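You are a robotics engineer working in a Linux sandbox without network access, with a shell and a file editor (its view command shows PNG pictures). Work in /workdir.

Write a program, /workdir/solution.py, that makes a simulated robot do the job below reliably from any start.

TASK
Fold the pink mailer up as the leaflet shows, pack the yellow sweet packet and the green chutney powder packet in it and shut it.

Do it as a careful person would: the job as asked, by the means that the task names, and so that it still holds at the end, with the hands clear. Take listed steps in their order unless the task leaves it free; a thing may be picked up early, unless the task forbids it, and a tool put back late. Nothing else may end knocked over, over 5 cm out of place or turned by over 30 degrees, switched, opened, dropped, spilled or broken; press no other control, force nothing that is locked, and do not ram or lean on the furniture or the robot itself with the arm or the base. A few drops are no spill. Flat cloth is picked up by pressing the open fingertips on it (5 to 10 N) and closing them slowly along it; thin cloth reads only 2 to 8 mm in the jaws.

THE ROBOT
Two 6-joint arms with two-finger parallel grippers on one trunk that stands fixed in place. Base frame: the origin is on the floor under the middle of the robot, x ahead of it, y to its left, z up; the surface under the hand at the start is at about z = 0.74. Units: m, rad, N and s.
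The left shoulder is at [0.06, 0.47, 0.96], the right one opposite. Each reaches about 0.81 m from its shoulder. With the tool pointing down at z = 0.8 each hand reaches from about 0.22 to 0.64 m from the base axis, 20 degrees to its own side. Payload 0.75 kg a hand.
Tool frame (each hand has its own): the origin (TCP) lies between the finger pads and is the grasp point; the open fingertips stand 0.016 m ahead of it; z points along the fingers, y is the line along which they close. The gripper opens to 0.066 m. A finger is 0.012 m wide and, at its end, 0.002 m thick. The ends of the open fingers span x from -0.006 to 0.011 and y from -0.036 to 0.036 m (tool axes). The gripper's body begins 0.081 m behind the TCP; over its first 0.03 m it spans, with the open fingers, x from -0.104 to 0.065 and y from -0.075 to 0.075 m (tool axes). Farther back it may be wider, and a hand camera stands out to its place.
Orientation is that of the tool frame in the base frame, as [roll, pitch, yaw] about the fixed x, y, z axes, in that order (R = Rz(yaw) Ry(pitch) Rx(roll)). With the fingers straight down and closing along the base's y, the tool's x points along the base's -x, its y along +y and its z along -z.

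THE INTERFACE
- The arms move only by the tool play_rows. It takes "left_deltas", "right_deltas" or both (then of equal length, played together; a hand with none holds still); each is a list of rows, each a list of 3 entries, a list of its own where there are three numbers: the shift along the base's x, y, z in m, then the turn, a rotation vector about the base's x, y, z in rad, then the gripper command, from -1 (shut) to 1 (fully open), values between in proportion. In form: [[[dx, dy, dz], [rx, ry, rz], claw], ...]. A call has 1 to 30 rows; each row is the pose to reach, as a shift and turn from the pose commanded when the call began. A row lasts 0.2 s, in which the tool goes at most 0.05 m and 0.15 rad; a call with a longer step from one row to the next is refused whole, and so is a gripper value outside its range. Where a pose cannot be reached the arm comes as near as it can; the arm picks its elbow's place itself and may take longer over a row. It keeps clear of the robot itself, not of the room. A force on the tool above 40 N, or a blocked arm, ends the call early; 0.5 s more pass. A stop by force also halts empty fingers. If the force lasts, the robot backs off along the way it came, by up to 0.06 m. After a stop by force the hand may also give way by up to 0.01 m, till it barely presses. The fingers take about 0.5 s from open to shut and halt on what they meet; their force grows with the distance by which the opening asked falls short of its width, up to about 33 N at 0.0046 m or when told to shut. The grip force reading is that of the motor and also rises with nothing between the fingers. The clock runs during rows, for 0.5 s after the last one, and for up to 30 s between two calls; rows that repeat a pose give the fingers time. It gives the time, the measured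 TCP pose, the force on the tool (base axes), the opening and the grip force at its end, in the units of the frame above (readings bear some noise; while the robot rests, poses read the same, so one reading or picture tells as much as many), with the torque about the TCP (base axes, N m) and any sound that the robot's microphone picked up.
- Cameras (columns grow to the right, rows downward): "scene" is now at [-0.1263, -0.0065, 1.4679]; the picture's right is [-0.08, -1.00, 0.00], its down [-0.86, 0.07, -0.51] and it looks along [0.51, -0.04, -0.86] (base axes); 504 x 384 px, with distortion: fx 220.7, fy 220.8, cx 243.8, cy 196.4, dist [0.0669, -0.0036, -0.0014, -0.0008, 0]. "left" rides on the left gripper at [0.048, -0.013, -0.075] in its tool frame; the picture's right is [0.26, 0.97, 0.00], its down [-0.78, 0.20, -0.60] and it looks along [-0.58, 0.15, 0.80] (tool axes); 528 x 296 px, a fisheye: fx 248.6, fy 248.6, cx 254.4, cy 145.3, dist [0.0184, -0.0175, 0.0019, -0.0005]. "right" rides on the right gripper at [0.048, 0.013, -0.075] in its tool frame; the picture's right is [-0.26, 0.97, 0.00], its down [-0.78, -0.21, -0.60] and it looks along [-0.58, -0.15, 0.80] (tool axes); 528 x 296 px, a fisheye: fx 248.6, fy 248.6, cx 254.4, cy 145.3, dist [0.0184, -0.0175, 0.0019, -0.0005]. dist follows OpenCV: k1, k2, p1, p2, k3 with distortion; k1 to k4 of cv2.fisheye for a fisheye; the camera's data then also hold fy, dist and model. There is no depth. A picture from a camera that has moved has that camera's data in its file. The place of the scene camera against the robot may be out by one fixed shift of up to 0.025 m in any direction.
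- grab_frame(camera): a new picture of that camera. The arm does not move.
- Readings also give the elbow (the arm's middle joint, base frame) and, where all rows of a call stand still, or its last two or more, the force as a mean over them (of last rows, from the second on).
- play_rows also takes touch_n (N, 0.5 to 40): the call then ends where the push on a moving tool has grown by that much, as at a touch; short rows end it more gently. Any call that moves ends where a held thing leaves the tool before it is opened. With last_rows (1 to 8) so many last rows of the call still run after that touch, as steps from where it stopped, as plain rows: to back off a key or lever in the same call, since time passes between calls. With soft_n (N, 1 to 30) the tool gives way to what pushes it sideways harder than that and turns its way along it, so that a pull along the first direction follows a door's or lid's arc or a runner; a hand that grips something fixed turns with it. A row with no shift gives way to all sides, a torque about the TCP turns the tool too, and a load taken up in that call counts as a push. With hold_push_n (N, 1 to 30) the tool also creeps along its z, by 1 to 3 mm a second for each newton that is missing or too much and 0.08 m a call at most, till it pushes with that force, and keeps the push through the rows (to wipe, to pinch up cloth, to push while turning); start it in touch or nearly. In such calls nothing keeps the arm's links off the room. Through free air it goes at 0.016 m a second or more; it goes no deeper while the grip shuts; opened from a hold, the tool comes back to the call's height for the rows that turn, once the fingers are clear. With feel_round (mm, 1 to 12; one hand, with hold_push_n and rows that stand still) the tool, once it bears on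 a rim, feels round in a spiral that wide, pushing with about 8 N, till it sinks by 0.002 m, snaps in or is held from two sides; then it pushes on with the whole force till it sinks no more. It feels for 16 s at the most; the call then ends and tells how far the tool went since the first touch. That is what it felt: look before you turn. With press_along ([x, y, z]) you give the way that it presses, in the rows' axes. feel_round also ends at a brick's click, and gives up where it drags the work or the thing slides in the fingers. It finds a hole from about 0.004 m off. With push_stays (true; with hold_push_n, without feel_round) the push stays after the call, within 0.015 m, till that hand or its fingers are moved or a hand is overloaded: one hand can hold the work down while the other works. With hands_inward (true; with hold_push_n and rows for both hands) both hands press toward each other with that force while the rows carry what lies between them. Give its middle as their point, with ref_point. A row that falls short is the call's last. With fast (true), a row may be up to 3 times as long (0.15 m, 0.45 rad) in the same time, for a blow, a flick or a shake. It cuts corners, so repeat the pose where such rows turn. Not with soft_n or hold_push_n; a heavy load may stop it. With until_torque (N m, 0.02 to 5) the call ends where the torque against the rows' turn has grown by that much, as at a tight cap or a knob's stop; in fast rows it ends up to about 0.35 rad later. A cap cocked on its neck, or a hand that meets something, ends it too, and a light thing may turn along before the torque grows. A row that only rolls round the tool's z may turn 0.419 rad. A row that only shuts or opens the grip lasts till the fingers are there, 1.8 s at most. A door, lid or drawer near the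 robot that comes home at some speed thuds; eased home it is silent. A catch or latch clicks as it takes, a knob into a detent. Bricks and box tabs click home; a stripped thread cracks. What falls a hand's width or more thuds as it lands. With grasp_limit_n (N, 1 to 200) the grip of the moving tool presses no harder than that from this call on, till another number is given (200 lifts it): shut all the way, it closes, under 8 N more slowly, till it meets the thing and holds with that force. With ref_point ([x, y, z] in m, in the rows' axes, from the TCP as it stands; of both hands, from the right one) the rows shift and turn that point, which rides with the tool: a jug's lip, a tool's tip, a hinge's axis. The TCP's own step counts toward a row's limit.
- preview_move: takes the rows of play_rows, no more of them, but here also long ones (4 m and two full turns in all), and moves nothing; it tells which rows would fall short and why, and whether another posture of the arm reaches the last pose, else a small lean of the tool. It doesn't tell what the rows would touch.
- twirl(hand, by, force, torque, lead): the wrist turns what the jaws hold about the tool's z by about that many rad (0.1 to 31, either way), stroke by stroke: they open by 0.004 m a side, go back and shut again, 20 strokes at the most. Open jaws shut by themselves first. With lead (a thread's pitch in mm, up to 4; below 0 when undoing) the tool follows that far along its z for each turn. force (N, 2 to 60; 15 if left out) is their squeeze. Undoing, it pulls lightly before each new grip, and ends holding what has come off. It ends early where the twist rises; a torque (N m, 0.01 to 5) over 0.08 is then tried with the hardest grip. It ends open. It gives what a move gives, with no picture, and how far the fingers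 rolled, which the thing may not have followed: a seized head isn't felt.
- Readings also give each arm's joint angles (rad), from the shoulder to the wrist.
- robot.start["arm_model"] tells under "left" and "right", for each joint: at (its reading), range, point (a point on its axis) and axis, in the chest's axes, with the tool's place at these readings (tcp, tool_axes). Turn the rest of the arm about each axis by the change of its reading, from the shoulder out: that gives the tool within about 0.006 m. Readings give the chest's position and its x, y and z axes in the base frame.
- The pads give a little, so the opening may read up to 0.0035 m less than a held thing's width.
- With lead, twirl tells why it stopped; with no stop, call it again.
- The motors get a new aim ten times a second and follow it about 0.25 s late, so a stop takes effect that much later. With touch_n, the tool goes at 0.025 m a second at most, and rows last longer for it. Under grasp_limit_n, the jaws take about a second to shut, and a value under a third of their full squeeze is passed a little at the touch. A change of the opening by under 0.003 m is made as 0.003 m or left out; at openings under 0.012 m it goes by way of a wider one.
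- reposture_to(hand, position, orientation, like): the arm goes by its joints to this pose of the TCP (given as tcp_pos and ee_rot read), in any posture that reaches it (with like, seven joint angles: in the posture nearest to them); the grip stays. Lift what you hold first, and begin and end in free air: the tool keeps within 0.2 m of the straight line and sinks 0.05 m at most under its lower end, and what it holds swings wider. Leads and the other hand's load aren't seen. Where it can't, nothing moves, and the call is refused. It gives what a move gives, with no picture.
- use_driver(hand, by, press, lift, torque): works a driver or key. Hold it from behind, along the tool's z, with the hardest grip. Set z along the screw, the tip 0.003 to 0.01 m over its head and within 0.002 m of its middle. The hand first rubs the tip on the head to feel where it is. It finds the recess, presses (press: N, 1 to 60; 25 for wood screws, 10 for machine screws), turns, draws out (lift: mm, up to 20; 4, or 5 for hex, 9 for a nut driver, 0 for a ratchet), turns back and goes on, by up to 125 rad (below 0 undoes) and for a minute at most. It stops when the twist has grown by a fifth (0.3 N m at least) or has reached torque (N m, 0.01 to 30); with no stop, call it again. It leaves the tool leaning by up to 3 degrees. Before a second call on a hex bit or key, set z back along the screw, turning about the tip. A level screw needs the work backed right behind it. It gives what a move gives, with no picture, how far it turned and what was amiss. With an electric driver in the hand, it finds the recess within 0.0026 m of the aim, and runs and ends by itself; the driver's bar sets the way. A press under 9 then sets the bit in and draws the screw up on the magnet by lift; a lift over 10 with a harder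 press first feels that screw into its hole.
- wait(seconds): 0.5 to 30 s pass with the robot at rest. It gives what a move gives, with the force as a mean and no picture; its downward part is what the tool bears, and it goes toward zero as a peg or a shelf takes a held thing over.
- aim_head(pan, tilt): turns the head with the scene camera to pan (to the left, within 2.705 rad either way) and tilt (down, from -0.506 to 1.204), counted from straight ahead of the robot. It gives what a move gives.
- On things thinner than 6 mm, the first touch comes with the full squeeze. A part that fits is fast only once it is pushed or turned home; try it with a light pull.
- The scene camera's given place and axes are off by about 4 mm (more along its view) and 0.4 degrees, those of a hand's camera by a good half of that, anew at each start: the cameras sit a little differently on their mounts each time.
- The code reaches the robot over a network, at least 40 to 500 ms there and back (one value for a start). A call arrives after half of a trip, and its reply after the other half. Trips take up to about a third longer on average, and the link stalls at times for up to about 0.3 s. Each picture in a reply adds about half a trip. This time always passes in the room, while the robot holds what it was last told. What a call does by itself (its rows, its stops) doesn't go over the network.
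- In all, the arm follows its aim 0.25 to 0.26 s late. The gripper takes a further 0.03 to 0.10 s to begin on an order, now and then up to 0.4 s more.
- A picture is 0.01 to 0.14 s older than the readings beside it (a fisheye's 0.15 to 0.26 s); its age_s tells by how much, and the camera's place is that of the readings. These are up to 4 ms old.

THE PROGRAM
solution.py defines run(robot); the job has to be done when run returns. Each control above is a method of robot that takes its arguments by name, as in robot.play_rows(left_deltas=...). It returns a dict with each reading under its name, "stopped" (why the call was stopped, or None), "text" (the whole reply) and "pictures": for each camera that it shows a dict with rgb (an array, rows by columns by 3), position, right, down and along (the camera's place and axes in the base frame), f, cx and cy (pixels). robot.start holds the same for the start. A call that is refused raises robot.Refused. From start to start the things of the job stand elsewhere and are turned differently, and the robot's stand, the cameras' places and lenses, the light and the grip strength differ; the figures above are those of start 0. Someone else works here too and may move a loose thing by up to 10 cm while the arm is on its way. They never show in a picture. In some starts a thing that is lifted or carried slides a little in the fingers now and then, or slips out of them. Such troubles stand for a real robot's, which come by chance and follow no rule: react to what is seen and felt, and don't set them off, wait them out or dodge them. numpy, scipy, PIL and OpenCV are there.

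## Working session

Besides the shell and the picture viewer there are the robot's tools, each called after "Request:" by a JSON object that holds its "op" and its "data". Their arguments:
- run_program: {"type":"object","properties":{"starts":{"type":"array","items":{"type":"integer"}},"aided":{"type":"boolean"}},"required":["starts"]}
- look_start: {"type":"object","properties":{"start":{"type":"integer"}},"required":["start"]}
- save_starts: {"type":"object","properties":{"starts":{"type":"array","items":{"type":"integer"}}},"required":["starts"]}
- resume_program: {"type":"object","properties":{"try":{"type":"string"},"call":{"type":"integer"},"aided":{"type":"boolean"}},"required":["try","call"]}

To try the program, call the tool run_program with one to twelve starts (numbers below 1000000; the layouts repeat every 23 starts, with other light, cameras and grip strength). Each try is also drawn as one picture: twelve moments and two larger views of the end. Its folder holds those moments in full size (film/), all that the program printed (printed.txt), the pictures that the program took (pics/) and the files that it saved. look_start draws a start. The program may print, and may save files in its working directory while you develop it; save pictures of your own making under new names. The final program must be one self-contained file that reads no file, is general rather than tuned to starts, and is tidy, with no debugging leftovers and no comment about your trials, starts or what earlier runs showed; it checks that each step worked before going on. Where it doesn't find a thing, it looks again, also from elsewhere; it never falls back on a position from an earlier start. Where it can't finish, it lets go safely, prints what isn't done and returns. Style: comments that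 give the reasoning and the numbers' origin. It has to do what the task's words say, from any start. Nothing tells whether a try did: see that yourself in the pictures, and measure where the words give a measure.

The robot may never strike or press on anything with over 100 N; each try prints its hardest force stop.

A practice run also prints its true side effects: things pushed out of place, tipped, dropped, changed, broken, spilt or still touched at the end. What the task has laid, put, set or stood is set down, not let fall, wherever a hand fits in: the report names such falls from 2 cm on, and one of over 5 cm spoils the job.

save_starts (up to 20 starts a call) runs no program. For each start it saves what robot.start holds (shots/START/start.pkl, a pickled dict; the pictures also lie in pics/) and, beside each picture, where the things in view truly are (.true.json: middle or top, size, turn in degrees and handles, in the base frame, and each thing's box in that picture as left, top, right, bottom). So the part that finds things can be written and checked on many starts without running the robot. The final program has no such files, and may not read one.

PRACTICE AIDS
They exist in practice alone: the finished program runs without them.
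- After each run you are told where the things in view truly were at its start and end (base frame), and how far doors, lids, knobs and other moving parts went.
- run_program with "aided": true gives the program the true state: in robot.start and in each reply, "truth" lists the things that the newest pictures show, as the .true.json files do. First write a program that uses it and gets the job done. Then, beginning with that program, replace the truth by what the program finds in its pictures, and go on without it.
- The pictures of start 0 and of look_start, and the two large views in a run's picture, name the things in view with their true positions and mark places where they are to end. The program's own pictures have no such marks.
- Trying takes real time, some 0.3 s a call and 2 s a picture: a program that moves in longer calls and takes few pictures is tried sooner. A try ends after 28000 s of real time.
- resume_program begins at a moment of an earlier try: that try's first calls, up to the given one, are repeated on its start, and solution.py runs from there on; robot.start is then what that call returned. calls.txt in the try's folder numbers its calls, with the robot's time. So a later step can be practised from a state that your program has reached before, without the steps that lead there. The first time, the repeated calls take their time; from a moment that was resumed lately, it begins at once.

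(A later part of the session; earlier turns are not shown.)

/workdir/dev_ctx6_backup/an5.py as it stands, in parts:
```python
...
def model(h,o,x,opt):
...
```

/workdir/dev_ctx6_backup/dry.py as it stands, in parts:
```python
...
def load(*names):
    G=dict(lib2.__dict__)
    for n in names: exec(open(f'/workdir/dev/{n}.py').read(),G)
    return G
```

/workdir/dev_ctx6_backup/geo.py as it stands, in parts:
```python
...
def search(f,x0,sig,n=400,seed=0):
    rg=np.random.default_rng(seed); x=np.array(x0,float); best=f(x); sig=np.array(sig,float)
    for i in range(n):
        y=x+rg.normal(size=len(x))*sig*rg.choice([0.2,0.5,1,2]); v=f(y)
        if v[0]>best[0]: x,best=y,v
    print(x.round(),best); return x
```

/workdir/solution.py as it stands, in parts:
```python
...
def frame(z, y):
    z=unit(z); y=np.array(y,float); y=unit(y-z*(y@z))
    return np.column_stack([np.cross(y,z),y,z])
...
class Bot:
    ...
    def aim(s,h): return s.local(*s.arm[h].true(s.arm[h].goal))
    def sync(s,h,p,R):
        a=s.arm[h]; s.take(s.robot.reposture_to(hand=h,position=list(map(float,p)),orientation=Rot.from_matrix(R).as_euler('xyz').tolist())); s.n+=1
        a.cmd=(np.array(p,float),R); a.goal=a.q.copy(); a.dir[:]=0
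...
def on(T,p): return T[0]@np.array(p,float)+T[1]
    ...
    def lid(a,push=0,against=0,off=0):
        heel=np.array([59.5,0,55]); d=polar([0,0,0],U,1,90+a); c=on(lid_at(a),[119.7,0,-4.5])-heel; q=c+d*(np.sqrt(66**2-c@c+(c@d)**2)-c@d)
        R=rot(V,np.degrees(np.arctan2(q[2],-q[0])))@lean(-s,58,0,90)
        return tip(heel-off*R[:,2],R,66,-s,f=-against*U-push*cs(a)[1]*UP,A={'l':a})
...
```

View /workdir/v/a.png

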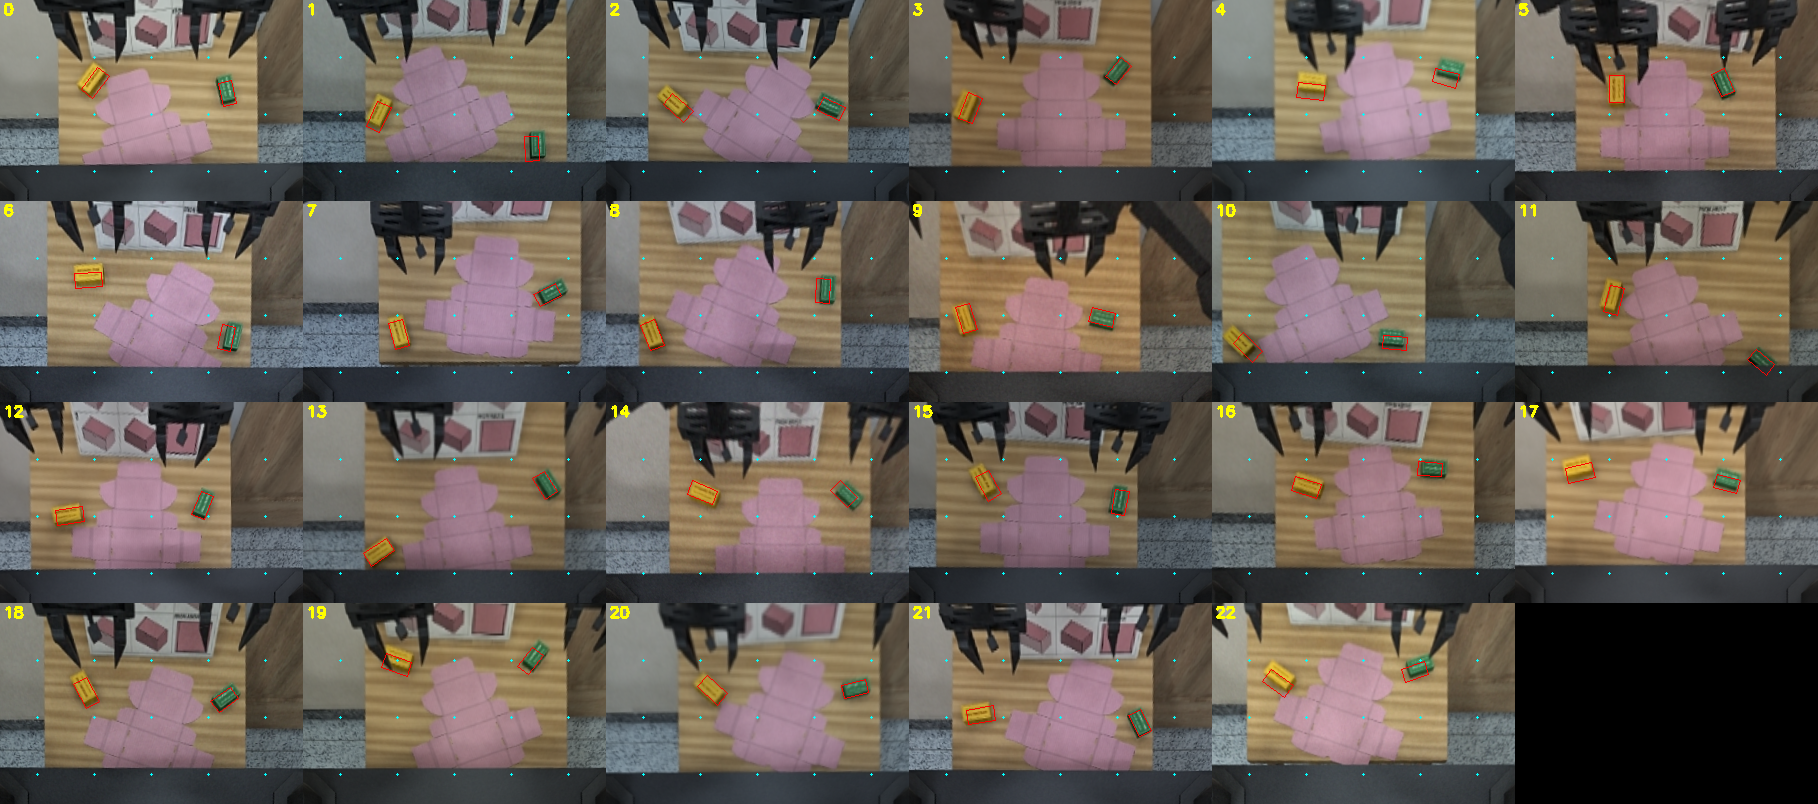

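```bash
mkdir -p /workdir/src; cd /workdir/src
cat > a_geo.py <<'E'
"""Fold a flat roll-end mailer with two hands, pack two packets in it and shut it.

Lengths are in mm, forces in N, joint angles in rad and all other angles in degrees.
The world frame is the robot's base frame, raised to the table top. The mailer's frame has its
origin under the middle of the bottom panel: u toward the lid, v to the left, w up.
A side `s` is +1 for left and -1 for right, for the hands and for the card alike.
"""
import re
from collections import namedtuple

import cv2
import numpy as np
from scipy.ndimage import map_coordinates
from scipy.optimize import least_squares
from scipy.spatial import cKDTree
from scipy.spatial.transform import Rotation

SIDES = (1, -1)
HAND = {1: "left", -1: "right"}
U, V, UP = np.eye(3)
ZERO = np.zeros(3)
TABLE_HEIGHT = 740


class Setback(Exception):
    """A step went wrong, but may be tried again."""


class GiveUp(Exception):
    """The job cannot be finished."""


# ------------------------------------------------------------------------------------ geometry

class Pose:
    """A rigid transform. Calling it maps points; `@` chains two."""

    def __init__(self, R=np.eye(3), p=ZERO):
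        self.R, self.p = R, np.asarray(p, float)

    def __call__(self, points):
        return np.asarray(points, float) @ self.R.T + self.p

    def __matmul__(self, other):
        return Pose(self.R @ other.R, self(other.p))

    def inverse(self):
        return Pose(self.R.T, -self.p @ self.R)


def cos(degrees):
    return np.cos(np.radians(degrees))


def sin(degrees):
    return np.sin(np.radians(degrees))


def angle_of(x, y):
    return np.degrees(np.arctan2(y, x))


def norm(vector):
    return np.linalg.norm(vector, axis=-1)


def from_rotvec(vector):
    return cv2.Rodrigues(np.array(vector, float))[0]


def to_rotvec(R):
    return Rotation.from_matrix(R).as_rotvec()


def turn(axis, degrees):
    return from_rotvec(np.radians(degrees) * axis)


def nudge(six):
    """The pose for three shifts and a rotation vector."""
    return Pose(from_rotvec(six[3:]), six[:3])


def on_table(place):
    """The frame of a thing that lies on the table at (x, y, yaw)."""
    return Pose(turn(UP, place[2]), [place[0], place[1], 0])


def from_base(position):
    return 1000 * np.array(position) - TABLE_HEIGHT * UP


def rectangle(u0, u1, v0, v1):
    return [(u0, v0), (u1, v0), (u1, v1), (u0, v1)]


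def rim(corners, step):
    """Points at most `step` apart round a polygon, in the plane w = 0."""
    corners = np.column_stack([corners, np.zeros(len(corners))])
    sides = zip(corners, np.roll(corners, -1, axis=0))
    return np.vstack([np.linspace(a, b, int(norm(b - a) / step) + 1, endpoint=False) for a, b in sides])


E
cat > b_arm.py <<'E'
# ------------------------------------------------------------------------------------ the arms

# Links, from the robot's arm model: upper arm (along, across), forearm, wrist to TCP.
UPPER, UPPER_OFFSET, FOREARM, WRIST = 300, 59.5, 300, 199.7
FINGERTIP = 16  # ahead of the TCP
OPEN = 66

# The joints are soft and sticky. These figures were fitted to ordered and read joint angles;
# with them a free hand comes to rest within about 1 mm of its aim.
STIFFNESS = 1000 * np.array([43, 265, 227, 78, 37, 10.4])  # N mm per rad
STICTION = np.array([4.9, 1.9, 6.5, 2, 1.8, 4.1]) / 1e3  # rad that a joint stays behind
SHOULDER_STICTION = 22.5e-6  # more of it, per mm of lever of the hand's weight
SAG = np.array([0, 53.6, 34, 95, 41, 0]) / 1e6  # rad per mm of lever of the hand's weight
SHOULDER_SAG = 0.0054  # rad, under the arm's own weight

Goal = namedtuple("Goal", "pose gap force rows")


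def shoulder(s):
    return from_base([0.06, 0.47 * s, 0.96])


def forward(s, q):
    """The TCP's pose for six joint angles, with each joint's axis and a point on it."""
    waist = from_rotvec(-s * q[0] * UP)
    elbow = shoulder(s) + waist @ from_rotvec(q[1] * V) @ [UPPER_OFFSET, 0, UPPER]
    forearm = waist @ from_rotvec((q[1] + q[2]) * V) @ from_rotvec(-s * q[3] * UP)
    wrist = elbow + FOREARM * forearm[:, 2]
    R = forearm @ from_rotvec(q[4] * V) @ from_rotvec(-s * q[5] * UP)
    axes = [-s * UP, waist[:, 1], waist[:, 1], -s * forearm[:, 2], forearm[:, 1], -s * R[:, 2]]
    pivots = [shoulder(s), shoulder(s), elbow, wrist, wrist, wrist]
    return Pose(R, wrist + WRIST * R[:, 2]), np.array(axes), np.array(pivots)


def inverse(s, pose):
    """The joint angles for a pose of the TCP, elbow up and wrist bent the usual way."""
    wrist = pose([0, 0, -WRIST]) - shoulder(s)
    upper, kink = np.hypot(UPPER, UPPER_OFFSET), np.arctan2(UPPER_OFFSET, UPPER)
    bend = np.arccos(np.clip((wrist @ wrist - upper**2 - FOREARM**2) / (2 * upper * FOREARM), -1, 1))
    heading = np.arctan2(wrist[1], wrist[0])
    pitch = (np.arctan2(norm(wrist[:2]), wrist[2])
             - np.arctan2(FOREARM * np.sin(bend), upper + FOREARM * np.cos(bend)))
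    R = (from_rotvec(heading * UP) @ from_rotvec((pitch + bend) * V)).T @ pose.R
    return np.array([-s * heading, pitch - kink, bend + kink, -s * np.arctan2(R[1, 2], R[0, 2]),
                     np.arccos(np.clip(R[2, 2], -1, 1)), -s * np.arctan2(R[2, 1], -R[2, 0])])


def lean(s, tilt, back=0, roll=0):
    """A tool that points down, its wrist leaning to its own side by `tilt` and toward the lid by `back`.

    `roll` turns the gripper's bulky side: 0 toward the lid, 90 to the other hand, 180 to the robot.
    """
    return turn(V, back) @ turn(U, -s * tilt) @ turn(UP, -s * roll) @ np.diag([-1.0, 1, -1])


def swung(s, swing, tilt, roll):
    """A tool tilted to its own side and then swung round the upright, wrist toward the lid."""
    return turn(UP, -s * swing) @ lean(s, tilt, 0, roll)


def tip(point, R, gap=0, finger=0, force=ZERO, rows=1):
    """A goal that puts a fingertip (+1 or -1 along the tool's y, 0 for midway) at a point.

    `force` is what the tip is expected to exert there; `rows` the least number of rows to get there.
    """
    return Goal(Pose(R, point - R @ [0, finger * gap / 2, FINGERTIP]), gap, np.asarray(force, float), rows)


class Arm:
    """One arm: its calibration and the state of its soft joints."""

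    # Spread of the unknowns: six joint zeros, then shift and turn of the arm's foot and of its camera.
    SPREAD = np.r_[[0.06] * 6, 12, 12, 4, 0.015, 0.015, 1e-4, [2.5] * 3, [0.004] * 3]

    def __init__(self, s):
        self.s = s
        self.errors = np.zeros(len(self.SPREAD))
        self.read = self.aim = self.ordered = None  # joints as read, joints as wanted, last pose sent
        self.gap = self.width = OPEN  # the opening as ordered and as read
        self.force = ZERO
        self.heading = np.zeros(6)  # which way each joint moved last
        self.trim = np.zeros(6)

    def foot(self, errors):
        return Pose(p=shoulder(self.s)) @ nudge(errors[6:12]) @ Pose(p=-shoulder(self.s))

    def pose(self, q, errors=None):
        """Where the TCP truly is when the joints read q."""
        errors = self.errors if errors is None else errors
        return self.foot(errors) @ forward(self.s, q + errors[:6])[0]

    def camera(self, q, reported, errors):
        """Where the hand's camera truly is when it is reported at a pose."""
        return self.pose(q, errors) @ nudge(errors[12:]) @ forward(self.s, q)[0].inverse() @ reported

    def joints(self, pose):
        return inverse(self.s, self.foot(self.errors).inverse() @ pose) - self.errors[:6]

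    def room(self, pose):
        """How far (rad) a pose is from the nearest joint limit, the stretched elbow or the straight wrist."""
        q = self.joints(pose)
        return min(1.2 - q[1], q[2] - 0.6, 2.95 - abs(q[3]), q[4] - 0.25, 2.15 - q[4], 3.0 - abs(q[5]))

    def order(self):
        """The pose to send so that the arm rests at its aim while it exerts its force."""
        tool, axes, pivots = forward(self.s, self.aim)
        weight_lever = np.cross(axes, tool([0, 0, -80]) - pivots)[:, 2]
        torque = np.cross(axes, tool([0, 0, FINGERTIP]) - pivots) @ self.force
        q = self.aim + SAG * weight_lever + STICTION * self.heading + torque / STIFFNESS + self.trim
        q[1] += SHOULDER_SAG + SHOULDER_STICTION * abs(weight_lever[1]) * self.heading[1]
        return forward(self.s, q)[0]


class Hands:
    """Moves both hands through goals that are given in `frame`."""

    def __init__(self, robot):
        self.robot = robot
        self.arms = {s: Arm(s) for s in SIDES}
        self.frame = Pose()
        self.clicks = 0
        self.note(robot.start)

    def note(self, reply):
        """Take over the readings of a reply."""
        self.clicks += sum(line.count("click") for line in reply["text"].splitlines() if line.startswith("heard"))
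        for s, arm in self.arms.items():
            # Joint angles come rounded to 1 mrad, the TCP to 0.1 mm: the latter sharpens the former.
            q = np.delete(reply[HAND[s] + "_joint angles"], 2)
            tool, axes, pivots = forward(s, q)
            system = np.vstack([np.cross(axes, tool.p - pivots).T / 0.1, np.eye(6) / 0.0005])
            miss = np.r_[(from_base(reply[HAND[s] + "_tcp_pos"]) - tool.p) / 0.1, np.zeros(6)]
            arm.read = q + np.linalg.lstsq(system, miss, rcond=None)[0]
            arm.width = 1000 * reply[HAND[s] + "_grip_width"]
        return reply

    def anchor(self, s):
        """Send a hand's order as an absolute pose: rows are relative, and a stop loses their origin."""
        arm = self.arms[s]
        arm.ordered = arm.order()
        self.note(self.robot.reposture_to(
            hand=HAND[s], position=((arm.ordered.p + TABLE_HEIGHT * UP) / 1000).tolist(),
            orientation=Rotation.from_matrix(arm.ordered.R).as_euler("xyz").tolist()))

    def relax(self, s):
        """Let a hand rest where it is."""
        arm = self.arms[s]
        arm.aim, arm.force, arm.heading, arm.trim = arm.read, ZERO, np.zeros(6), np.zeros(6)
        self.anchor(s)

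    def fingertip(self, s, finger=0):
        arm = self.arms[s]
        return (self.frame.inverse() @ arm.pose(arm.read))([0, finger * arm.width / 2, FINGERTIP])

    def here(self, s, shift=ZERO, force=ZERO, gap=None):
        """A goal at, or shifted from, the hand's present aim."""
        arm = self.arms[s]
        pose = Pose(p=shift) @ self.frame.inverse() @ arm.pose(arm.aim)
        return Goal(pose, arm.gap if gap is None else gap, force, 1)

    def move(self, paths, step=25, rest=1, by_joints=False, **options):
        """Play lists of goals, one list a hand, in step with each other; `step` is the way per row."""
        rows = {s: [] for s in paths}
        for k in range(max(map(len, paths.values()))):
            goals = {s: path[min(k, len(path) - 1)] for s, path in paths.items()}
            ways = {s: self.way(self.arms[s], self.frame @ goal.pose, by_joints) for s, goal in goals.items()}
            count = max(self.rows_needed(self.arms[s], ways[s], goals[s], step) for s in goals)
            for s, goal in goals.items():
                arm = self.arms[s]
                for done in range(count):
                    q, share = ways[s]((done + 1) / count), 1 / (count - done)
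                    arm.heading = np.clip(arm.heading + np.clip((q - arm.aim) / 0.001, -1, 1), -1, 1)
                    if arm.force.any() and not goal.force.any():
                        arm.trim = arm.trim * (1 - share)  # a trim found under load ends with the load
                    arm.aim = q
                    arm.force = arm.force + share * (self.frame.R @ goal.force - arm.force)
                    arm.gap += share * (goal.gap - arm.gap)
                    rows[s].append((arm.order(), arm.gap))
        self.play({s: own + own[-1:] * rest for s, own in rows.items()}, **options)

    def fly(self, paths):
        """Move fast through free air, by joints, so that the wrist never has to flip."""
        self.move(paths, step=40, rest=0, by_joints=True)

    @staticmethod
    def way(arm, end, by_joints):
        """Joint angles as a function of the share of the way that is done."""
        q, start = arm.aim, arm.pose(arm.aim)
        if by_joints:
            return lambda share: q + share * (arm.joints(end) - q)
        swing = to_rotvec(end.R @ start.R.T)
        return lambda share: arm.joints(
            Pose(from_rotvec(share * swing) @ start.R, start.p + share * (end.p - start.p)))

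    def rows_needed(self, arm, way, goal, step):
        """Enough rows to keep under the robot's 0.15 rad a row, and to change the force by 4 N at most."""
        joints = [way(share) for share in np.linspace(0, 1, 5)]
        poses = [arm.pose(q) for q in joints]
        needs = [goal.rows, norm(self.frame.R @ goal.force - arm.force) / 4,
                 4 * abs(np.diff(joints, axis=0)).max() / 0.15]
        for a, b in zip(poses, poses[1:]):
            needs += [4 * norm(b.p - a.p) / step, 4 * norm(to_rotvec(b.R @ a.R.T)) / (0.125 if step > 25 else 0.1)]
        return int(np.ceil(max(needs) - 1e-3))

    def play(self, rows, **options):
        """Send rows of (pose, gap), 30 a call."""
        done, total = 0, len(next(iter(rows.values())))
        while done < total:
            deltas = {}
            for s, own in rows.items():
                origin, batch = self.arms[s].ordered, own[done:done + 30]
                deltas[HAND[s] + "_deltas"] = [
                    [((pose.p - origin.p) / 1000).tolist(), to_rotvec(pose.R @ origin.R.T).tolist(),
                     float(np.clip(2 * gap / OPEN - 1, -1, 1))] for pose, gap in batch]
                self.arms[s].ordered = batch[-1][0]
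            reply = self.note(self.robot.play_rows(**deltas, **options))
            stop = re.search(r"stopped in row (\d+)", reply["text"])
            if stop and "left the tool" in reply["text"]:
                # The robot also says this when card slides between the fingers, so the move goes on.
                # Whoever carries a packet reads the opening afterwards.
                done = min(total, done + int(stop.group(1)))
                for s, own in rows.items():
                    self.anchor(s, own[done - 1][0])
            elif reply["stopped"] or "out of reach" in reply["text"]:
                raise Setback(reply["stopped"] or "a pose is out of reach")
            else:
                done += 30

    def settle(self, *sides):
        """Trim the orders till the hands are within 1 mm of their aims."""
        for _ in range(4):
            rows = {}
            for s in sides:
                arm = self.arms[s]
                if norm(arm.pose(arm.read).p - arm.pose(arm.aim).p) > 1:
                    miss = np.where(abs(arm.aim - arm.read) > 0.001, arm.aim - arm.read, 0)
                    # A joint that has to turn back is also helped by the change of its heading.
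                    arm.trim = np.clip(arm.trim + np.where(miss * arm.heading > 0, miss, miss / 2), -0.02, 0.02)
                    arm.heading = np.where(miss != 0, np.sign(miss), arm.heading / 2)
                    rows[s] = [(arm.order(), arm.gap)] * 2
            if not rows:
                return
            self.play(rows)

    def wait(self, seconds):
        self.note(self.robot.wait(seconds=seconds))


E
python3 - <<'E'
s=open('b_arm.py').read()
s=s.replace('''    def anchor(self, s):
        """Send a hand's order as an absolute pose: rows are relative, and a stop loses their origin."""
        arm = self.arms[s]
        arm.ordered = arm.order()
        self.note(self.robot.reposture_to(
            hand=HAND[s], position=((arm.ordered.p + TABLE_HEIGHT * UP) / 1000).tolist(),
            orientation=Rotation.from_matrix(arm.ordered.R).as_euler("xyz").tolist()))
''','''    def anchor(self, s, pose):
        """Order an absolute pose: rows are relative, and a stop loses their origin."""
        self.arms[s].ordered = pose
        self.note(self.robot.reposture_to(
            hand=HAND[s], position=((pose.p + TABLE_HEIGHT * UP) / 1000).tolist(),
            orientation=Rotation.from_matrix(pose.R).as_euler("xyz").tolist()))
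''').replace("        self.anchor(s)\n","        self.anchor(s, arm.order())\n")
open('b_arm.py','w').write(s)
E
cat > c_net.py <<'E'
# ------------------------------------------------------------------------------------ the mailer

# The blank, measured in rectified pictures of it. Creases lie in the middle of the card's thickness.
CARD = 2.6
WALL_U, LID_U, FLAP_U = 56.5, 119.7, 229  # creases of the front and back walls, the lid, the flap
EAR_V, WING_V = 87.4, 79.5
SIDE_V, TOP_V, INNER_V, EDGE_V = 90.8, 153.8, 160.6, 220.3  # a side's three creases and its free edge

Panel = namedtuple("Panel", "parent outward crease corners")


def make_net():
    """Each panel with its parent, the way from its crease to its free edge, and that crease's distance."""
    net = {
        "bottom": Panel(None, None, 0, rectangle(-WALL_U, WALL_U, -SIDE_V, SIDE_V)),
        "front wall": Panel("bottom", -U, WALL_U, rectangle(-118.5, -WALL_U, -EAR_V, EAR_V)),
        "back wall": Panel("bottom", U, WALL_U, rectangle(WALL_U, LID_U, -EAR_V, EAR_V)),
        "lid": Panel("back wall", U, LID_U, rectangle(LID_U, FLAP_U, -WING_V, WING_V)),
        "flap": Panel("lid", U, FLAP_U, [(FLAP_U, -75), (267, -74.5), (279, -69), (285.5, -57),
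                                         (285.5, 57), (279, 69), (267, 74.5), (FLAP_U, 75)]),
    }
    ear = np.array([(59.5, EAR_V), (117.5, EAR_V), (117, 112), (102, 137.5), (61, 137.5)])
    wing = [(121.5, WING_V), (127, 98), (137, 112), (150, 123.5), (167, 131), (185, 133.5), (203, 132.5),
            (222, WING_V)]
    for s in SIDES:
        for name, parent, crease, corners in (
                ("front ear", "front wall", EAR_V, ear * [-1, 1]),
                ("back ear", "back wall", EAR_V, ear),
                ("outer wall", "bottom", SIDE_V, rectangle(-58, 58, SIDE_V, TOP_V)),
                ("wall top", sided(s, "outer wall"), TOP_V, rectangle(-56, 56, TOP_V, INNER_V)),
                ("inner wall", sided(s, "wall top"), INNER_V, rectangle(-53, 53, INNER_V, EDGE_V)),
                ("wing", "lid", WING_V, wing)):
            net[sided(s, name)] = Panel(parent, s * V, crease, np.multiply(corners, [1, s]))
    return net


def sided(s, name):
    return f"{HAND[s]} {name}"


NET = make_net()
CREASES = list(NET)[1:]
RIMS = {name: rim(part.corners, 7) + CARD / 2 * UP for name, part in NET.items()}


def bend(name, angle):
    """What folding a panel up by an angle does to its points."""
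    part = NET[name]
    crease = part.crease * part.outward + CARD / 2 * UP
    R = turn(np.array([part.outward[1], -part.outward[0], 0]), angle)
    return Pose(R, crease - R @ crease)


def panel(name, *angles):
    """The map from the flat blank to a folded panel, for the angles of the creases from the bottom out to it."""
    return panel(NET[name].parent, *angles[:-1]) @ bend(name, angles[-1]) if angles else Pose()


def card_faces(place, angles):
    """All panels as (rim, half the thickness as a vector), in the world frame."""
    poses = {"bottom": on_table(place)}
    for name in CREASES:
        poses[name] = poses[NET[name].parent] @ bend(name, angles.get(name, 0))
    return [(pose(RIMS[name]), CARD / 2 * pose.R[:, 2]) for name, pose in poses.items()]


# Length, width and height of the packets, by their colours.
PACKETS = {"yellow": (95, 52, 22), "green": (85, 48, 18)}


def packet_faces(place, size):
    """A packet as a stack of rims, in the same form as `card_faces` gives."""
    outline = on_table(place)(rim(rectangle(-size[0] / 2, size[0] / 2, -size[1] / 2, size[1] / 2), 4))
    return [(outline + height * UP, ZERO) for height in np.linspace(0, size[2], 3)]


E
cat > d_see.py <<'E'
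# ------------------------------------------------------------------------------------ seeing

def reported_pose(picture):
    axes = np.column_stack([picture["right"], picture["down"], picture["along"]])
    return Pose(Rotation.from_matrix(axes).as_matrix(), from_base(picture["position"]))


def sample(image, pixels, order=0):
    return map_coordinates(image, [pixels[..., 1], pixels[..., 0]], order=order)


def grow(mask, pixels):
    """A mask widened, or for a negative number narrowed, by so many pixels."""
    disc = cv2.getStructuringElement(cv2.MORPH_ELLIPSE, (2 * abs(pixels) + 1,) * 2)
    return (cv2.dilate if pixels > 0 else cv2.erode)(mask.astype(np.uint8), disc).astype(bool)


class View:
    """A picture sorted into colours, with its camera's pose and how far (mm, rad) that may be off."""

    def __init__(self, picture, pose, slack):
        self.picture, self.pose, self.slack = picture, pose, np.repeat(slack, 3)
        rgb = cv2.GaussianBlur(picture["rgb"].astype(np.float32) + 4, (0, 0), 0.8)
        red, green, blue = np.moveaxis(rgb / np.percentile(rgb, 90), 2, 0)
        # Log ratios hardly change with the light. Magenta: card 0.35, greys 0, wood -0.18.
        reddish, bluish = np.log(red / green), np.log(blue / green)
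        magenta = reddish + bluish
        self.masks = {
            "pink": (magenta > 0.16) & (reddish > 0.1) & (red > 0.3),
            "yellow": (bluish < -0.75) & (reddish > 0) & (red > 0.3),
            "green": (reddish < -0.25) & (bluish < 0) & (green > 0.2),
            "wood": (magenta < 0.03) & (reddish > 0) & (-0.65 < bluish) & (bluish < -0.18) & (red > 0.45),
        }
        self.lit = green > 0.55  # the robot is black: an edge against it is no outline of the thing
        # Mixtures of the channels that vanish on wood, so that blur does not move their edges.
        self.signals = {"pink": red + blue - 1.9 * green, "yellow": green - 1.35 * blue, "green": 1.18 * green - red}
        self.found = {}

    def project(self, points):
        x, y, z = np.moveaxis(self.pose.inverse()(points), -1, 0)
        k = self.picture["dist"]
        if self.picture["model"] == "fisheye":
            radius = np.hypot(x, y) + 1e-9
            theta = np.minimum(np.arctan2(radius, z), 1.6)
            a, b = np.array([x, y]) * theta * np.polyval([*k[3::-1], 1], theta**2) / radius
        else:
            x, y = np.clip([x / z, y / z], -2, 2)
            r2 = x * x + y * y
            scale = np.polyval([k[4], k[1], k[0], 1], r2)
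            a = x * scale + 2 * k[2] * x * y + k[3] * (r2 + 2 * x * x)
            b = y * scale + 2 * k[3] * x * y + k[2] * (r2 + 2 * y * y)
        lens = self.picture
        return np.stack([lens["cx"] + lens["f"] * a, lens["cy"] + lens["fy"] * b], axis=-1)

    def edges(self, colour):
        """Where a colour borders on a lit background: sub-pixel points and outward normals."""
        if colour not in self.found:
            slopes = [cv2.Sobel(self.signals[colour], cv2.CV_32F, *way) for way in ((1, 0), (0, 1))]
            steep = np.hypot(*slopes)
            rows, columns = np.nonzero(cv2.Canny(*[(1000 * g).astype(np.int16) for g in slopes], 200, 350, None, True))
            points = np.column_stack([columns, rows]).astype(float)
            normals = -np.column_stack([g[rows, columns] for g in slopes]) / steep[rows, columns, None]
            before, at, after = (sample(steep, points + d * normals, 1) for d in (-1, 0, 1))
            peak = (before - after) / np.minimum(2 * (before - 2 * at + after), -1e-6)
            points += np.clip(peak, -1, 1)[:, None] * normals
            background = (self.lit | self.masks["wood"]) & ~self.masks[colour]
            good = sample(self.masks[colour], points - 2 * normals) & sample(background, points + 3 * normals)
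            self.found[colour] = points[good], normals[good]
        return self.found[colour]

    def draw(self, faces):
        """The area that faces cover, and their rims in pixels (of the side that the camera sees)."""
        area = np.zeros(self.lit.shape, np.uint8)
        rims = [self.project(points + np.sign((self.pose.p - points[0]) @ half) * half) for points, half in faces]
        for pixels in rims:
            cv2.fillPoly(area, [np.round(8 * pixels).astype(np.int32)], 1, shift=3)
        return area.astype(bool), rims

    def match(self, colour, faces, reach):
        """Pair the faces' silhouette with edges up to `reach` mm away: indices, normals and gaps in pixels."""
        area, rims = self.draw(faces)
        pixels = np.vstack(rims)
        along = np.vstack([np.roll(r, -1, axis=0) - np.roll(r, 1, axis=0) for r in rims])
        normals = along[:, ::-1] * [1, -1] / (norm(along)[:, None] + 1e-9)
        area = grow(grow(area, 2), -2)
        outward = sample(area, pixels - 2 * normals).astype(int) - sample(area, pixels + 2 * normals)
        shown = (pixels > 3).all(axis=1) & (pixels < np.array(area.shape[::-1]) - 4).all(axis=1)
        points, edge_normals = self.edges(colour)
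        index = np.flatnonzero((outward != 0) & shown & (len(points) > 0))
        if not len(index):
            return index, np.zeros((0, 2)), np.zeros(0), np.zeros(0)
        pixels, normals = pixels[index], (normals * outward[:, None])[index]
        scale = self.picture["f"] / norm(np.vstack([p for p, _ in faces])[index] - self.pose.p)
        limit = reach * scale + 1.5
        weight = 1.5 * np.median(limit)  # of a difference in direction against one in place
        _, near = cKDTree(np.c_[points, weight * edge_normals]).query(np.c_[pixels, weight * normals])
        good = (norm(points[near] - pixels) < limit) & ((edge_normals[near] * normals).sum(axis=1) > 0.8)
        gaps = ((points[near] - pixels) * normals).sum(axis=1)
        # An edge is good to 0.4 px and the model to 1 mm; far ones count less, as likely mismatches.
        trust = 1 / np.hypot(0.4, scale) / np.hypot(1, 3 * gaps / limit)**2
        return index[good], normals[good], gaps[good], trust[good]

    def misfit(self, colour, faces):
        """Pixels that speak against the faces being there, and pixels that speak for it."""
        area, _ = self.draw(faces)
        seen = self.masks[colour]
        _, patches = cv2.connectedComponents(seen.astype(np.uint8))
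        joined = seen & np.isin(patches, np.unique(patches[grow(area, -2)]))
        against = (grow(area, -1) & self.masks["wood"]) | (joined & self.lit & ~grow(area, 1))
        return against.sum(), (area & seen).sum()


def fit(views, colour, model, guess, spread, reaches):
    """Fit the outline of `model(x)` to the views by iterated closest edges, letting the cameras give a little.

    Returns x, and the covariance of x followed by six terms a view (shift and turn of its camera).
    The views' poses are corrected in place.
    """
    n = len(guess)
    spread = np.concatenate([spread, *[view.slack for view in views]])
    change = np.zeros(len(spread))
    poses = [view.pose for view in views]
    for reach in reaches:
        x = guess + change[:n]
        faces = model(x)
        points = np.vstack([p for p, _ in faces])
        motion = np.zeros((len(points), 3, n))
        for i in range(n):
            motion[:, :, i] = (np.vstack([p for p, _ in model(x + 0.1 * np.eye(n)[i])]) - points) / 0.1
        system, wanted = [np.diag(1 / spread)], [-change / spread]
        for k, view in enumerate(views):
            index, normals, gaps, trust = view.match(colour, faces, reach)
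            at = points[index]
            slope = np.column_stack([((view.project(at + d) - view.project(at)) * normals).sum(axis=1)
                                     for d in np.eye(3)])
            block = np.zeros((len(index), len(spread)))
            block[:, :n] = np.einsum("pi,pij->pj", slope, motion[index])
            block[:, n + 6 * k:n + 6 * k + 6] = -np.c_[slope, np.cross(at - view.pose.p, slope)]
            trust = trust / max(1, reach / 4)  # while the pairs are rough, the guess counts for more
            system.append(block * trust[:, None])
            wanted.append(gaps * trust)
        system = np.vstack(system)
        covariance = np.linalg.inv(system.T @ system)
        change += covariance @ (system.T @ np.concatenate(wanted))
        for view, pose, own in zip(views, poses, change[n:].reshape(-1, 6)):
            view.pose = Pose(from_rotvec(own[3:]) @ pose.R, pose.p + own[:3])
    return guess + change[:n], covariance


E
cat > ../mk2 <<'E'
#!/bin/bash
cd /workdir; f=""; for a in "$@"; do f="$f src/$a.py"; done; cat src/[a-m]_*.py $f > solution.py; python3 -m py_compile solution.py
cat src/[a-m]_*.py > dev/sol.py
E
chmod +x ../mk2; cd ..; ./mk2; cd dev; sed -n 1,13p an4.py; python3 -c "
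import pickle
L=pickle.load(open('/workdir/runs/006_start16/log.pkl','rb')); print(len(L),[ (k,type(v)) for k,v in L[3].items()], L[4].keys())"
```

```text
from vis0 import *
from an1 import fk
from an2 import grav
O=pickle.load(open('fits.pkl','rb'))
for st in (3,16):
  for h in HANDS:
    print(st,h)
    for o in [o for o in O if o['st']==st and o['h']==h]:
        r=o['l']['r']; p=np.array(r[h+'_tcp_pos']); R=Rot.from_euler('xyz',r[h+'_ee_rot']).as_matrix()
        c0,C0=campose(o['l']['pic']); dR=o['C']@C0.T
        pt=o['c']+dR@(p-c0); q=np.array(r[h+'_joint angles'])[[0,1,3,4,5,6]]
        dq=ik(h,pt,dR@R)[0]-ik(h,p,R)[0]; mv=q-np.array(o['prev']['r'].get(h+'_joint angles',np.zeros(7)))[[0,1,3,4,5,6]]
        if st==3: print(o['n'],'dp',((pt-p)*1000).round(0).astype(int),'rot',np.degrees(Rot.from_matrix(dR).as_rotvec()).round(1),'dq',(dq*1000).round().astype(int),'q',q.round(1),''.join('+' if m>0 else '-' for m in mv))Traceback (most recent call last):
  File "<string>", line 3, in <module>
    L=pickle.load(open('/workdir/runs/006_start16/log.pkl','rb')); print(len(L),[ (k,type(v)) for k,v in L[3].items()], L[4].keys())
                                                                                                         ~^^^
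KeyError: 3
```

```bash
cd /workdir/dev; python3 -c "
import pickle
O=pickle.load(open('fits.pkl','rb')); print(len(O)); o=O[3]; print(o.keys(), o['l'].keys(), o['l']['r'].keys(), o['M'])"; cat an3.py; grep -n "grab_frame" -A3 lib.py; ls -la fits.pkl; cat ../runs/052_start3/pics/350_scene.json; tail -5 ../runs/052_start3/calls.txt
```

```text
72
dict_keys(['st', 'h', 'c', 'C', 'n', 'e', 'l', 'prev', 'cov', 'M']) dict_keys(['h', 'cmd', 'r', 'pic']) dict_keys(['left_tcp_pos', 'left_ee_rot', 'left_force', 'left_mean force', 'left_wrist_torque', 'left_grip_width', 'left_gripper_force', 'left_joint angles', 'left_elbow']) (array([ 0.33424148, -0.01473164,  0.74      ]), array([[ 9.99999985e-01,  1.74212805e-04,  0.00000000e+00],
       [-1.74212805e-04,  9.99999985e-01,  0.00000000e+00],
       [ 0.00000000e+00,  0.00000000e+00,  1.00000000e+00]]))
from vis0 import *
P=np.load('poses.npy'); T=[]; OUT=[]
for st in (3,16):
  L=pickle.load(open(f'/workdir/runs/006_start{st}/log.pkl','rb'))['log']
  M=(np.r_[P[st][:2],0.74],Rz(P[st][2]))
  for i,l in enumerate(L):
    if l['pic'] is None: continue
    c0,C0=campose(l['pic']); c0,C0=M[1].T@(c0-M[0]),M[1].T@C0
    c,C,n,e,cov=fitpose(l['pic'],c0,C0,HALF)
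    OUT.append(dict(st=st,h=l['h'],c=M[0]+M[1]@c,C=M[1]@C,n=n,e=e,l=l,prev=L[i-1],cov=cov,M=M))
    im=rectify(l['pic'],c,C,res=0.0005).astype(np.float32); im[im.mean(2)<70]=np.nan
    if e<1.2 and n>100: T.append(im[:,:500].astype(np.float16)); T.append(im[:,::-1][:,:500].astype(np.float16))
print([(o['n'],round(o['e'],1)) for o in OUT].__repr__().replace('np.int64','').replace('np.float64',''))
pickle.dump(OUT,open('fits.pkl','wb'))
im=np.vstack([np.nan_to_num(np.nanmedian(np.array([t[i:i+30] for t in T],np.float32),0)) for i in range(0,len(T[0]),30)]).astype(np.uint8)[:,:,::-1]
im=cv2.resize(im,None,fx=2,fy=2,interpolation=cv2.INTER_CUBIC)
px=lambda p:(int(round((0.24-p[1])/0.00025+0.5)),int(round((0.30-p[0])/0.00025+0.5)))
cv2.imwrite('mosaic.png',im)
for p in samples(HALF)[0]: cv2.circle(im,px(p),1,(255,0,0),-1)
for u in np.arange(-0.12,0.3,0.02): cv2.putText(im,'%.0f'%(u*1000),px((u,0.24)),0,0.5,(0,0,0),1); cv2.line(im,px((u,0.24)),px((u,0.232)),(0,0,0))
for v in np.arange(0,0.24,0.02): cv2.putText(im,'%.0f'%(v*1000),px((0.296,v)),0,0.5,(0,0,0),1); cv2.line(im,px((0.3,v)),px((0.292,v)),(0,0,0))
cv2.imwrite('../v/a.png',im)
65:        r=s.robot.grab_frame(camera=c); s.note(r); s.n+=1
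66-        return r['pictures'][c]
67-    def show(s,tag='',M=None):
68-        out=f'[{s.n}] {tag} t={s.r["t"]}'
-rw-r--r-- 1 agent agent 33910975 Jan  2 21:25 fits.pkl
{"position": [-0.1336, 0.0207, 1.4638], "right": [0.2717, -0.9624, 0.0], "down": [-0.8512, -0.2403, -0.4666], "along": [0.4491, 0.1268, -0.8845], "f": 217.7, "cx": 243.8, "cy": 196.4, "fy": 217.8, "dist": [0.0669, -0.0036, -0.0014, -0.0008, 0], "model": "radial", "age_s": 0.034}298 667.8 s grab_frame
299 680.3 s wait
300 684.9 s play_rows
301 685.0 s grab_frame
302 690.6 s wait
```

```bash
cd /workdir/src; cat > e_eyes.py <<'E'
Sighting = namedtuple("Sighting", "s joints reported from_blank weights place")


class Eyes:
    """The three cameras (side 0 is the head's), calibrated together with the arms on the flat blank."""

    HEAD_SPREAD = np.repeat([15, 0.007], 3)

    def __init__(self, hands):
        self.robot, self.arms = hands.robot, hands.arms
        self.head_error = np.zeros(6)
        self.sightings, self.places = [], []

    def unknowns(self):
        return {0: self.head_error, 1: self.arms[1].errors, -1: self.arms[-1].errors}

    def camera(self, s, joints, reported, errors):
        return self.arms[s].camera(joints, reported, errors) if s else reported @ nudge(errors)

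    def view(self, s=0):
        name = HAND.get(s, "scene")
        picture = self.robot.grab_frame(camera=name)["pictures"][name]
        pose = self.camera(s, s and self.arms[s].read, reported_pose(picture), self.unknowns()[s])
        # Calibrated, a hand's camera is good to about 1 mm and 0.25 degrees; the head does not move.
        return View(picture, pose, (1, 0.004) if s else (1, 0.0005))

    def sight_blank(self, s, place):
        """Find a camera's pose from the outline of the flat blank, and keep it for the calibration."""
        view = self.view(s)
        view.slack = np.repeat([20, 0.06 if s else 0.007], 3)
        faces = card_faces(place, {})
        reaches = (45, 35, 25, 18, 12, 8, 5, 3, 3, 2)
        _, covariance = fit([view], "pink", lambda _: faces, np.zeros(0), [], reaches)
        against, agreeing = view.misfit("pink", faces)
        if against >= 0.04 * agreeing:
            return False
        # Neighbouring edge points err together, and the joints have some play.
        covariance = 4 * covariance + np.diag(np.repeat([0.5, 0.002], 3)**2)
        self.sightings.append(Sighting(
            s, s and self.arms[s].read, reported_pose(view.picture), on_table(place).inverse() @ view.pose,
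            np.linalg.cholesky(np.linalg.inv(covariance)).T, len(self.places)))
        return True

    def calibrate(self, place):
        """Solve for both arms, the head and each place of the blank at once; returns the latest place."""
        self.places.append(place)
        spread = np.r_[self.HEAD_SPREAD, Arm.SPREAD, Arm.SPREAD]

        def unpack(x):
            head, left, right, places = np.split(x, np.cumsum([6, len(Arm.SPREAD), len(Arm.SPREAD)]))
            return {0: head, 1: left, -1: right}, places.reshape(-1, 3)

        def misses(x):
            errors, places = unpack(x)
            out = [x[:len(spread)] / spread]
            for seen in self.sightings:
                model = self.camera(seen.s, seen.joints, seen.reported, errors[seen.s])
                true = on_table(places[seen.place]) @ seen.from_blank
                miss = seen.weights @ np.r_[model.p - true.p, to_rotvec(model.R @ true.R.T)]
                out.append(miss / (1 + miss @ miss / 25)**0.25)  # one bad picture must not spoil the rest
            return np.concatenate(out)

        start = np.concatenate([*self.unknowns().values(), *self.places])
        scale = np.r_[spread, np.tile([10, 10, 2], len(self.places))]
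        errors, places = unpack(least_squares(misses, start, x_scale=scale, ftol=1e-4).x)
        self.head_error, self.arms[1].errors, self.arms[-1].errors = errors.values()
        self.places = list(places)
        return self.places[-1]


E
cd ..; ./mk2; cd dev; cat > t1.py <<'E'
import pickle,time
from sol import *
np.set_printoptions(precision=2,suppress=True,linewidth=200)
O=pickle.load(open('fits.pkl','rb'))
class R:
    def grab_frame(s,camera): return {'pictures':{camera:s.pic}}
class H: pass
T=[]
for st in (3,16):
    h=H(); h.robot=R(); h.arms={s:Arm(s) for s in SIDES}; E=Eyes(h); out=''; t0=time.time()
    for o in O:
        if o['st']!=st: continue
        s=1 if o['h']=='left' else -1; h.robot.pic=o['l']['pic']; h.arms[s].read=np.delete(o['l']['r'][o['h']+'_joint angles'],2)
        place=np.r_[o['M'][0][:2]*1000,angle_of(*o['M'][1][:2,0])]
        ok=E.sight_blank(s,place)
        if ok: P=on_table(place)@E.sightings[-1].from_blank; out+=f" {norm(P([0,0,120])-from_base(o['c']+o['C']@[0,0,0.12])):.1f}"
        else: out+=f" X({o['n']},{o['e']:.1f})"; P=Pose(o['C'],from_base(o['c']))
        if not ok or len(T)<3:
            v=View(o['l']['pic'],P,(1,1)); im=v.picture['rgb'][...,::-1].copy(); im[v.masks['wood']]//=2; im[v.masks['pink'],2]=255
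            for p in v.edges('pink')[0]: im[min(295,int(round(p[1]))),min(527,int(round(p[0])))]=(0,255,0)
            for r in v.draw(card_faces(place,{}))[1]:
                for p in r: cv2.circle(im,tuple(np.round(p).astype(int).tolist()),1,(255,0,0),-1)
            T.append(im)
    print(out,time.time()-t0); t0=time.time(); print(E.calibrate(place)-place,time.time()-t0)
    for s in SIDES: e=h.arms[s].errors; print(e[:6]*1000,e[6:9],e[9:12]*1000,e[12:15],e[15:]*1000)
T=T[:9]; T+=[T[0]*0]*(-len(T)%3); cv2.imwrite('../v/a.png',np.vstack([np.hstack(T[i:i+3]) for i in range(0,len(T),3)]))
E
python3 t1.py
```

```text
 1.6 1.1 2.4 2.4 1.6 1.5 2.6 2.6 1.1 3.3 1.5 1.5 1.0 1.5 1.8 1.4 1.9 1.5 1.9 1.6 2.1 2.3 1.0 1.5 1.6 2.3 1.7 1.2 0.8 1.1 1.6 1.6 1.4 1.6 1.6 1.5 2.0330824851989746
[8.59 2.25 0.11] 5.845459222793579
[ 20.62   8.23  -6.02 -79.29 -31.12 -37.62] [-0.48 -4.93  0.46] [ 5.51 -1.87 -0.  ] [-1.09  1.42 -0.13] [-4.53  0.12  0.17]
[ 11.51   5.73 -12.53 -37.09 -19.59   2.09] [ 0.48  4.93 -1.55] [-3.57 -1.91  0.  ] [ 1.28  2.19 -0.26] [0.77 1.3  0.01]
 1.4 1.2 1.7 1.8 1.4 1.5 1.8 4.4 1.3 1.3 2.0 2.0 1.0 1.4 1.3 1.4 1.1 2.2 2.0 2.4 1.2 1.5 1.4 1.8 0.9 1.9 1.7 2.0 1.0 1.3 3.1 2.2 1.8 1.8 3.0 2.5 1.8724899291992188
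[-5.99 -0.16 -0.16] 4.760417938232422
[  5.74   6.48  -1.1  -15.1   26.09  31.64] [-0.23 -2.38 -0.66] [-2.19 -4.9  -0.  ] [-4.12  1.19  4.14] [-3.65 -0.96 -0.14]
[-13.57   5.78   2.15  19.49  45.62 -81.31] [0.23 2.38 1.07] [-1.87 -6.4  -0.  ] [-0.73  0.97 -0.97] [ 2.53 -0.09 -0.36]
```

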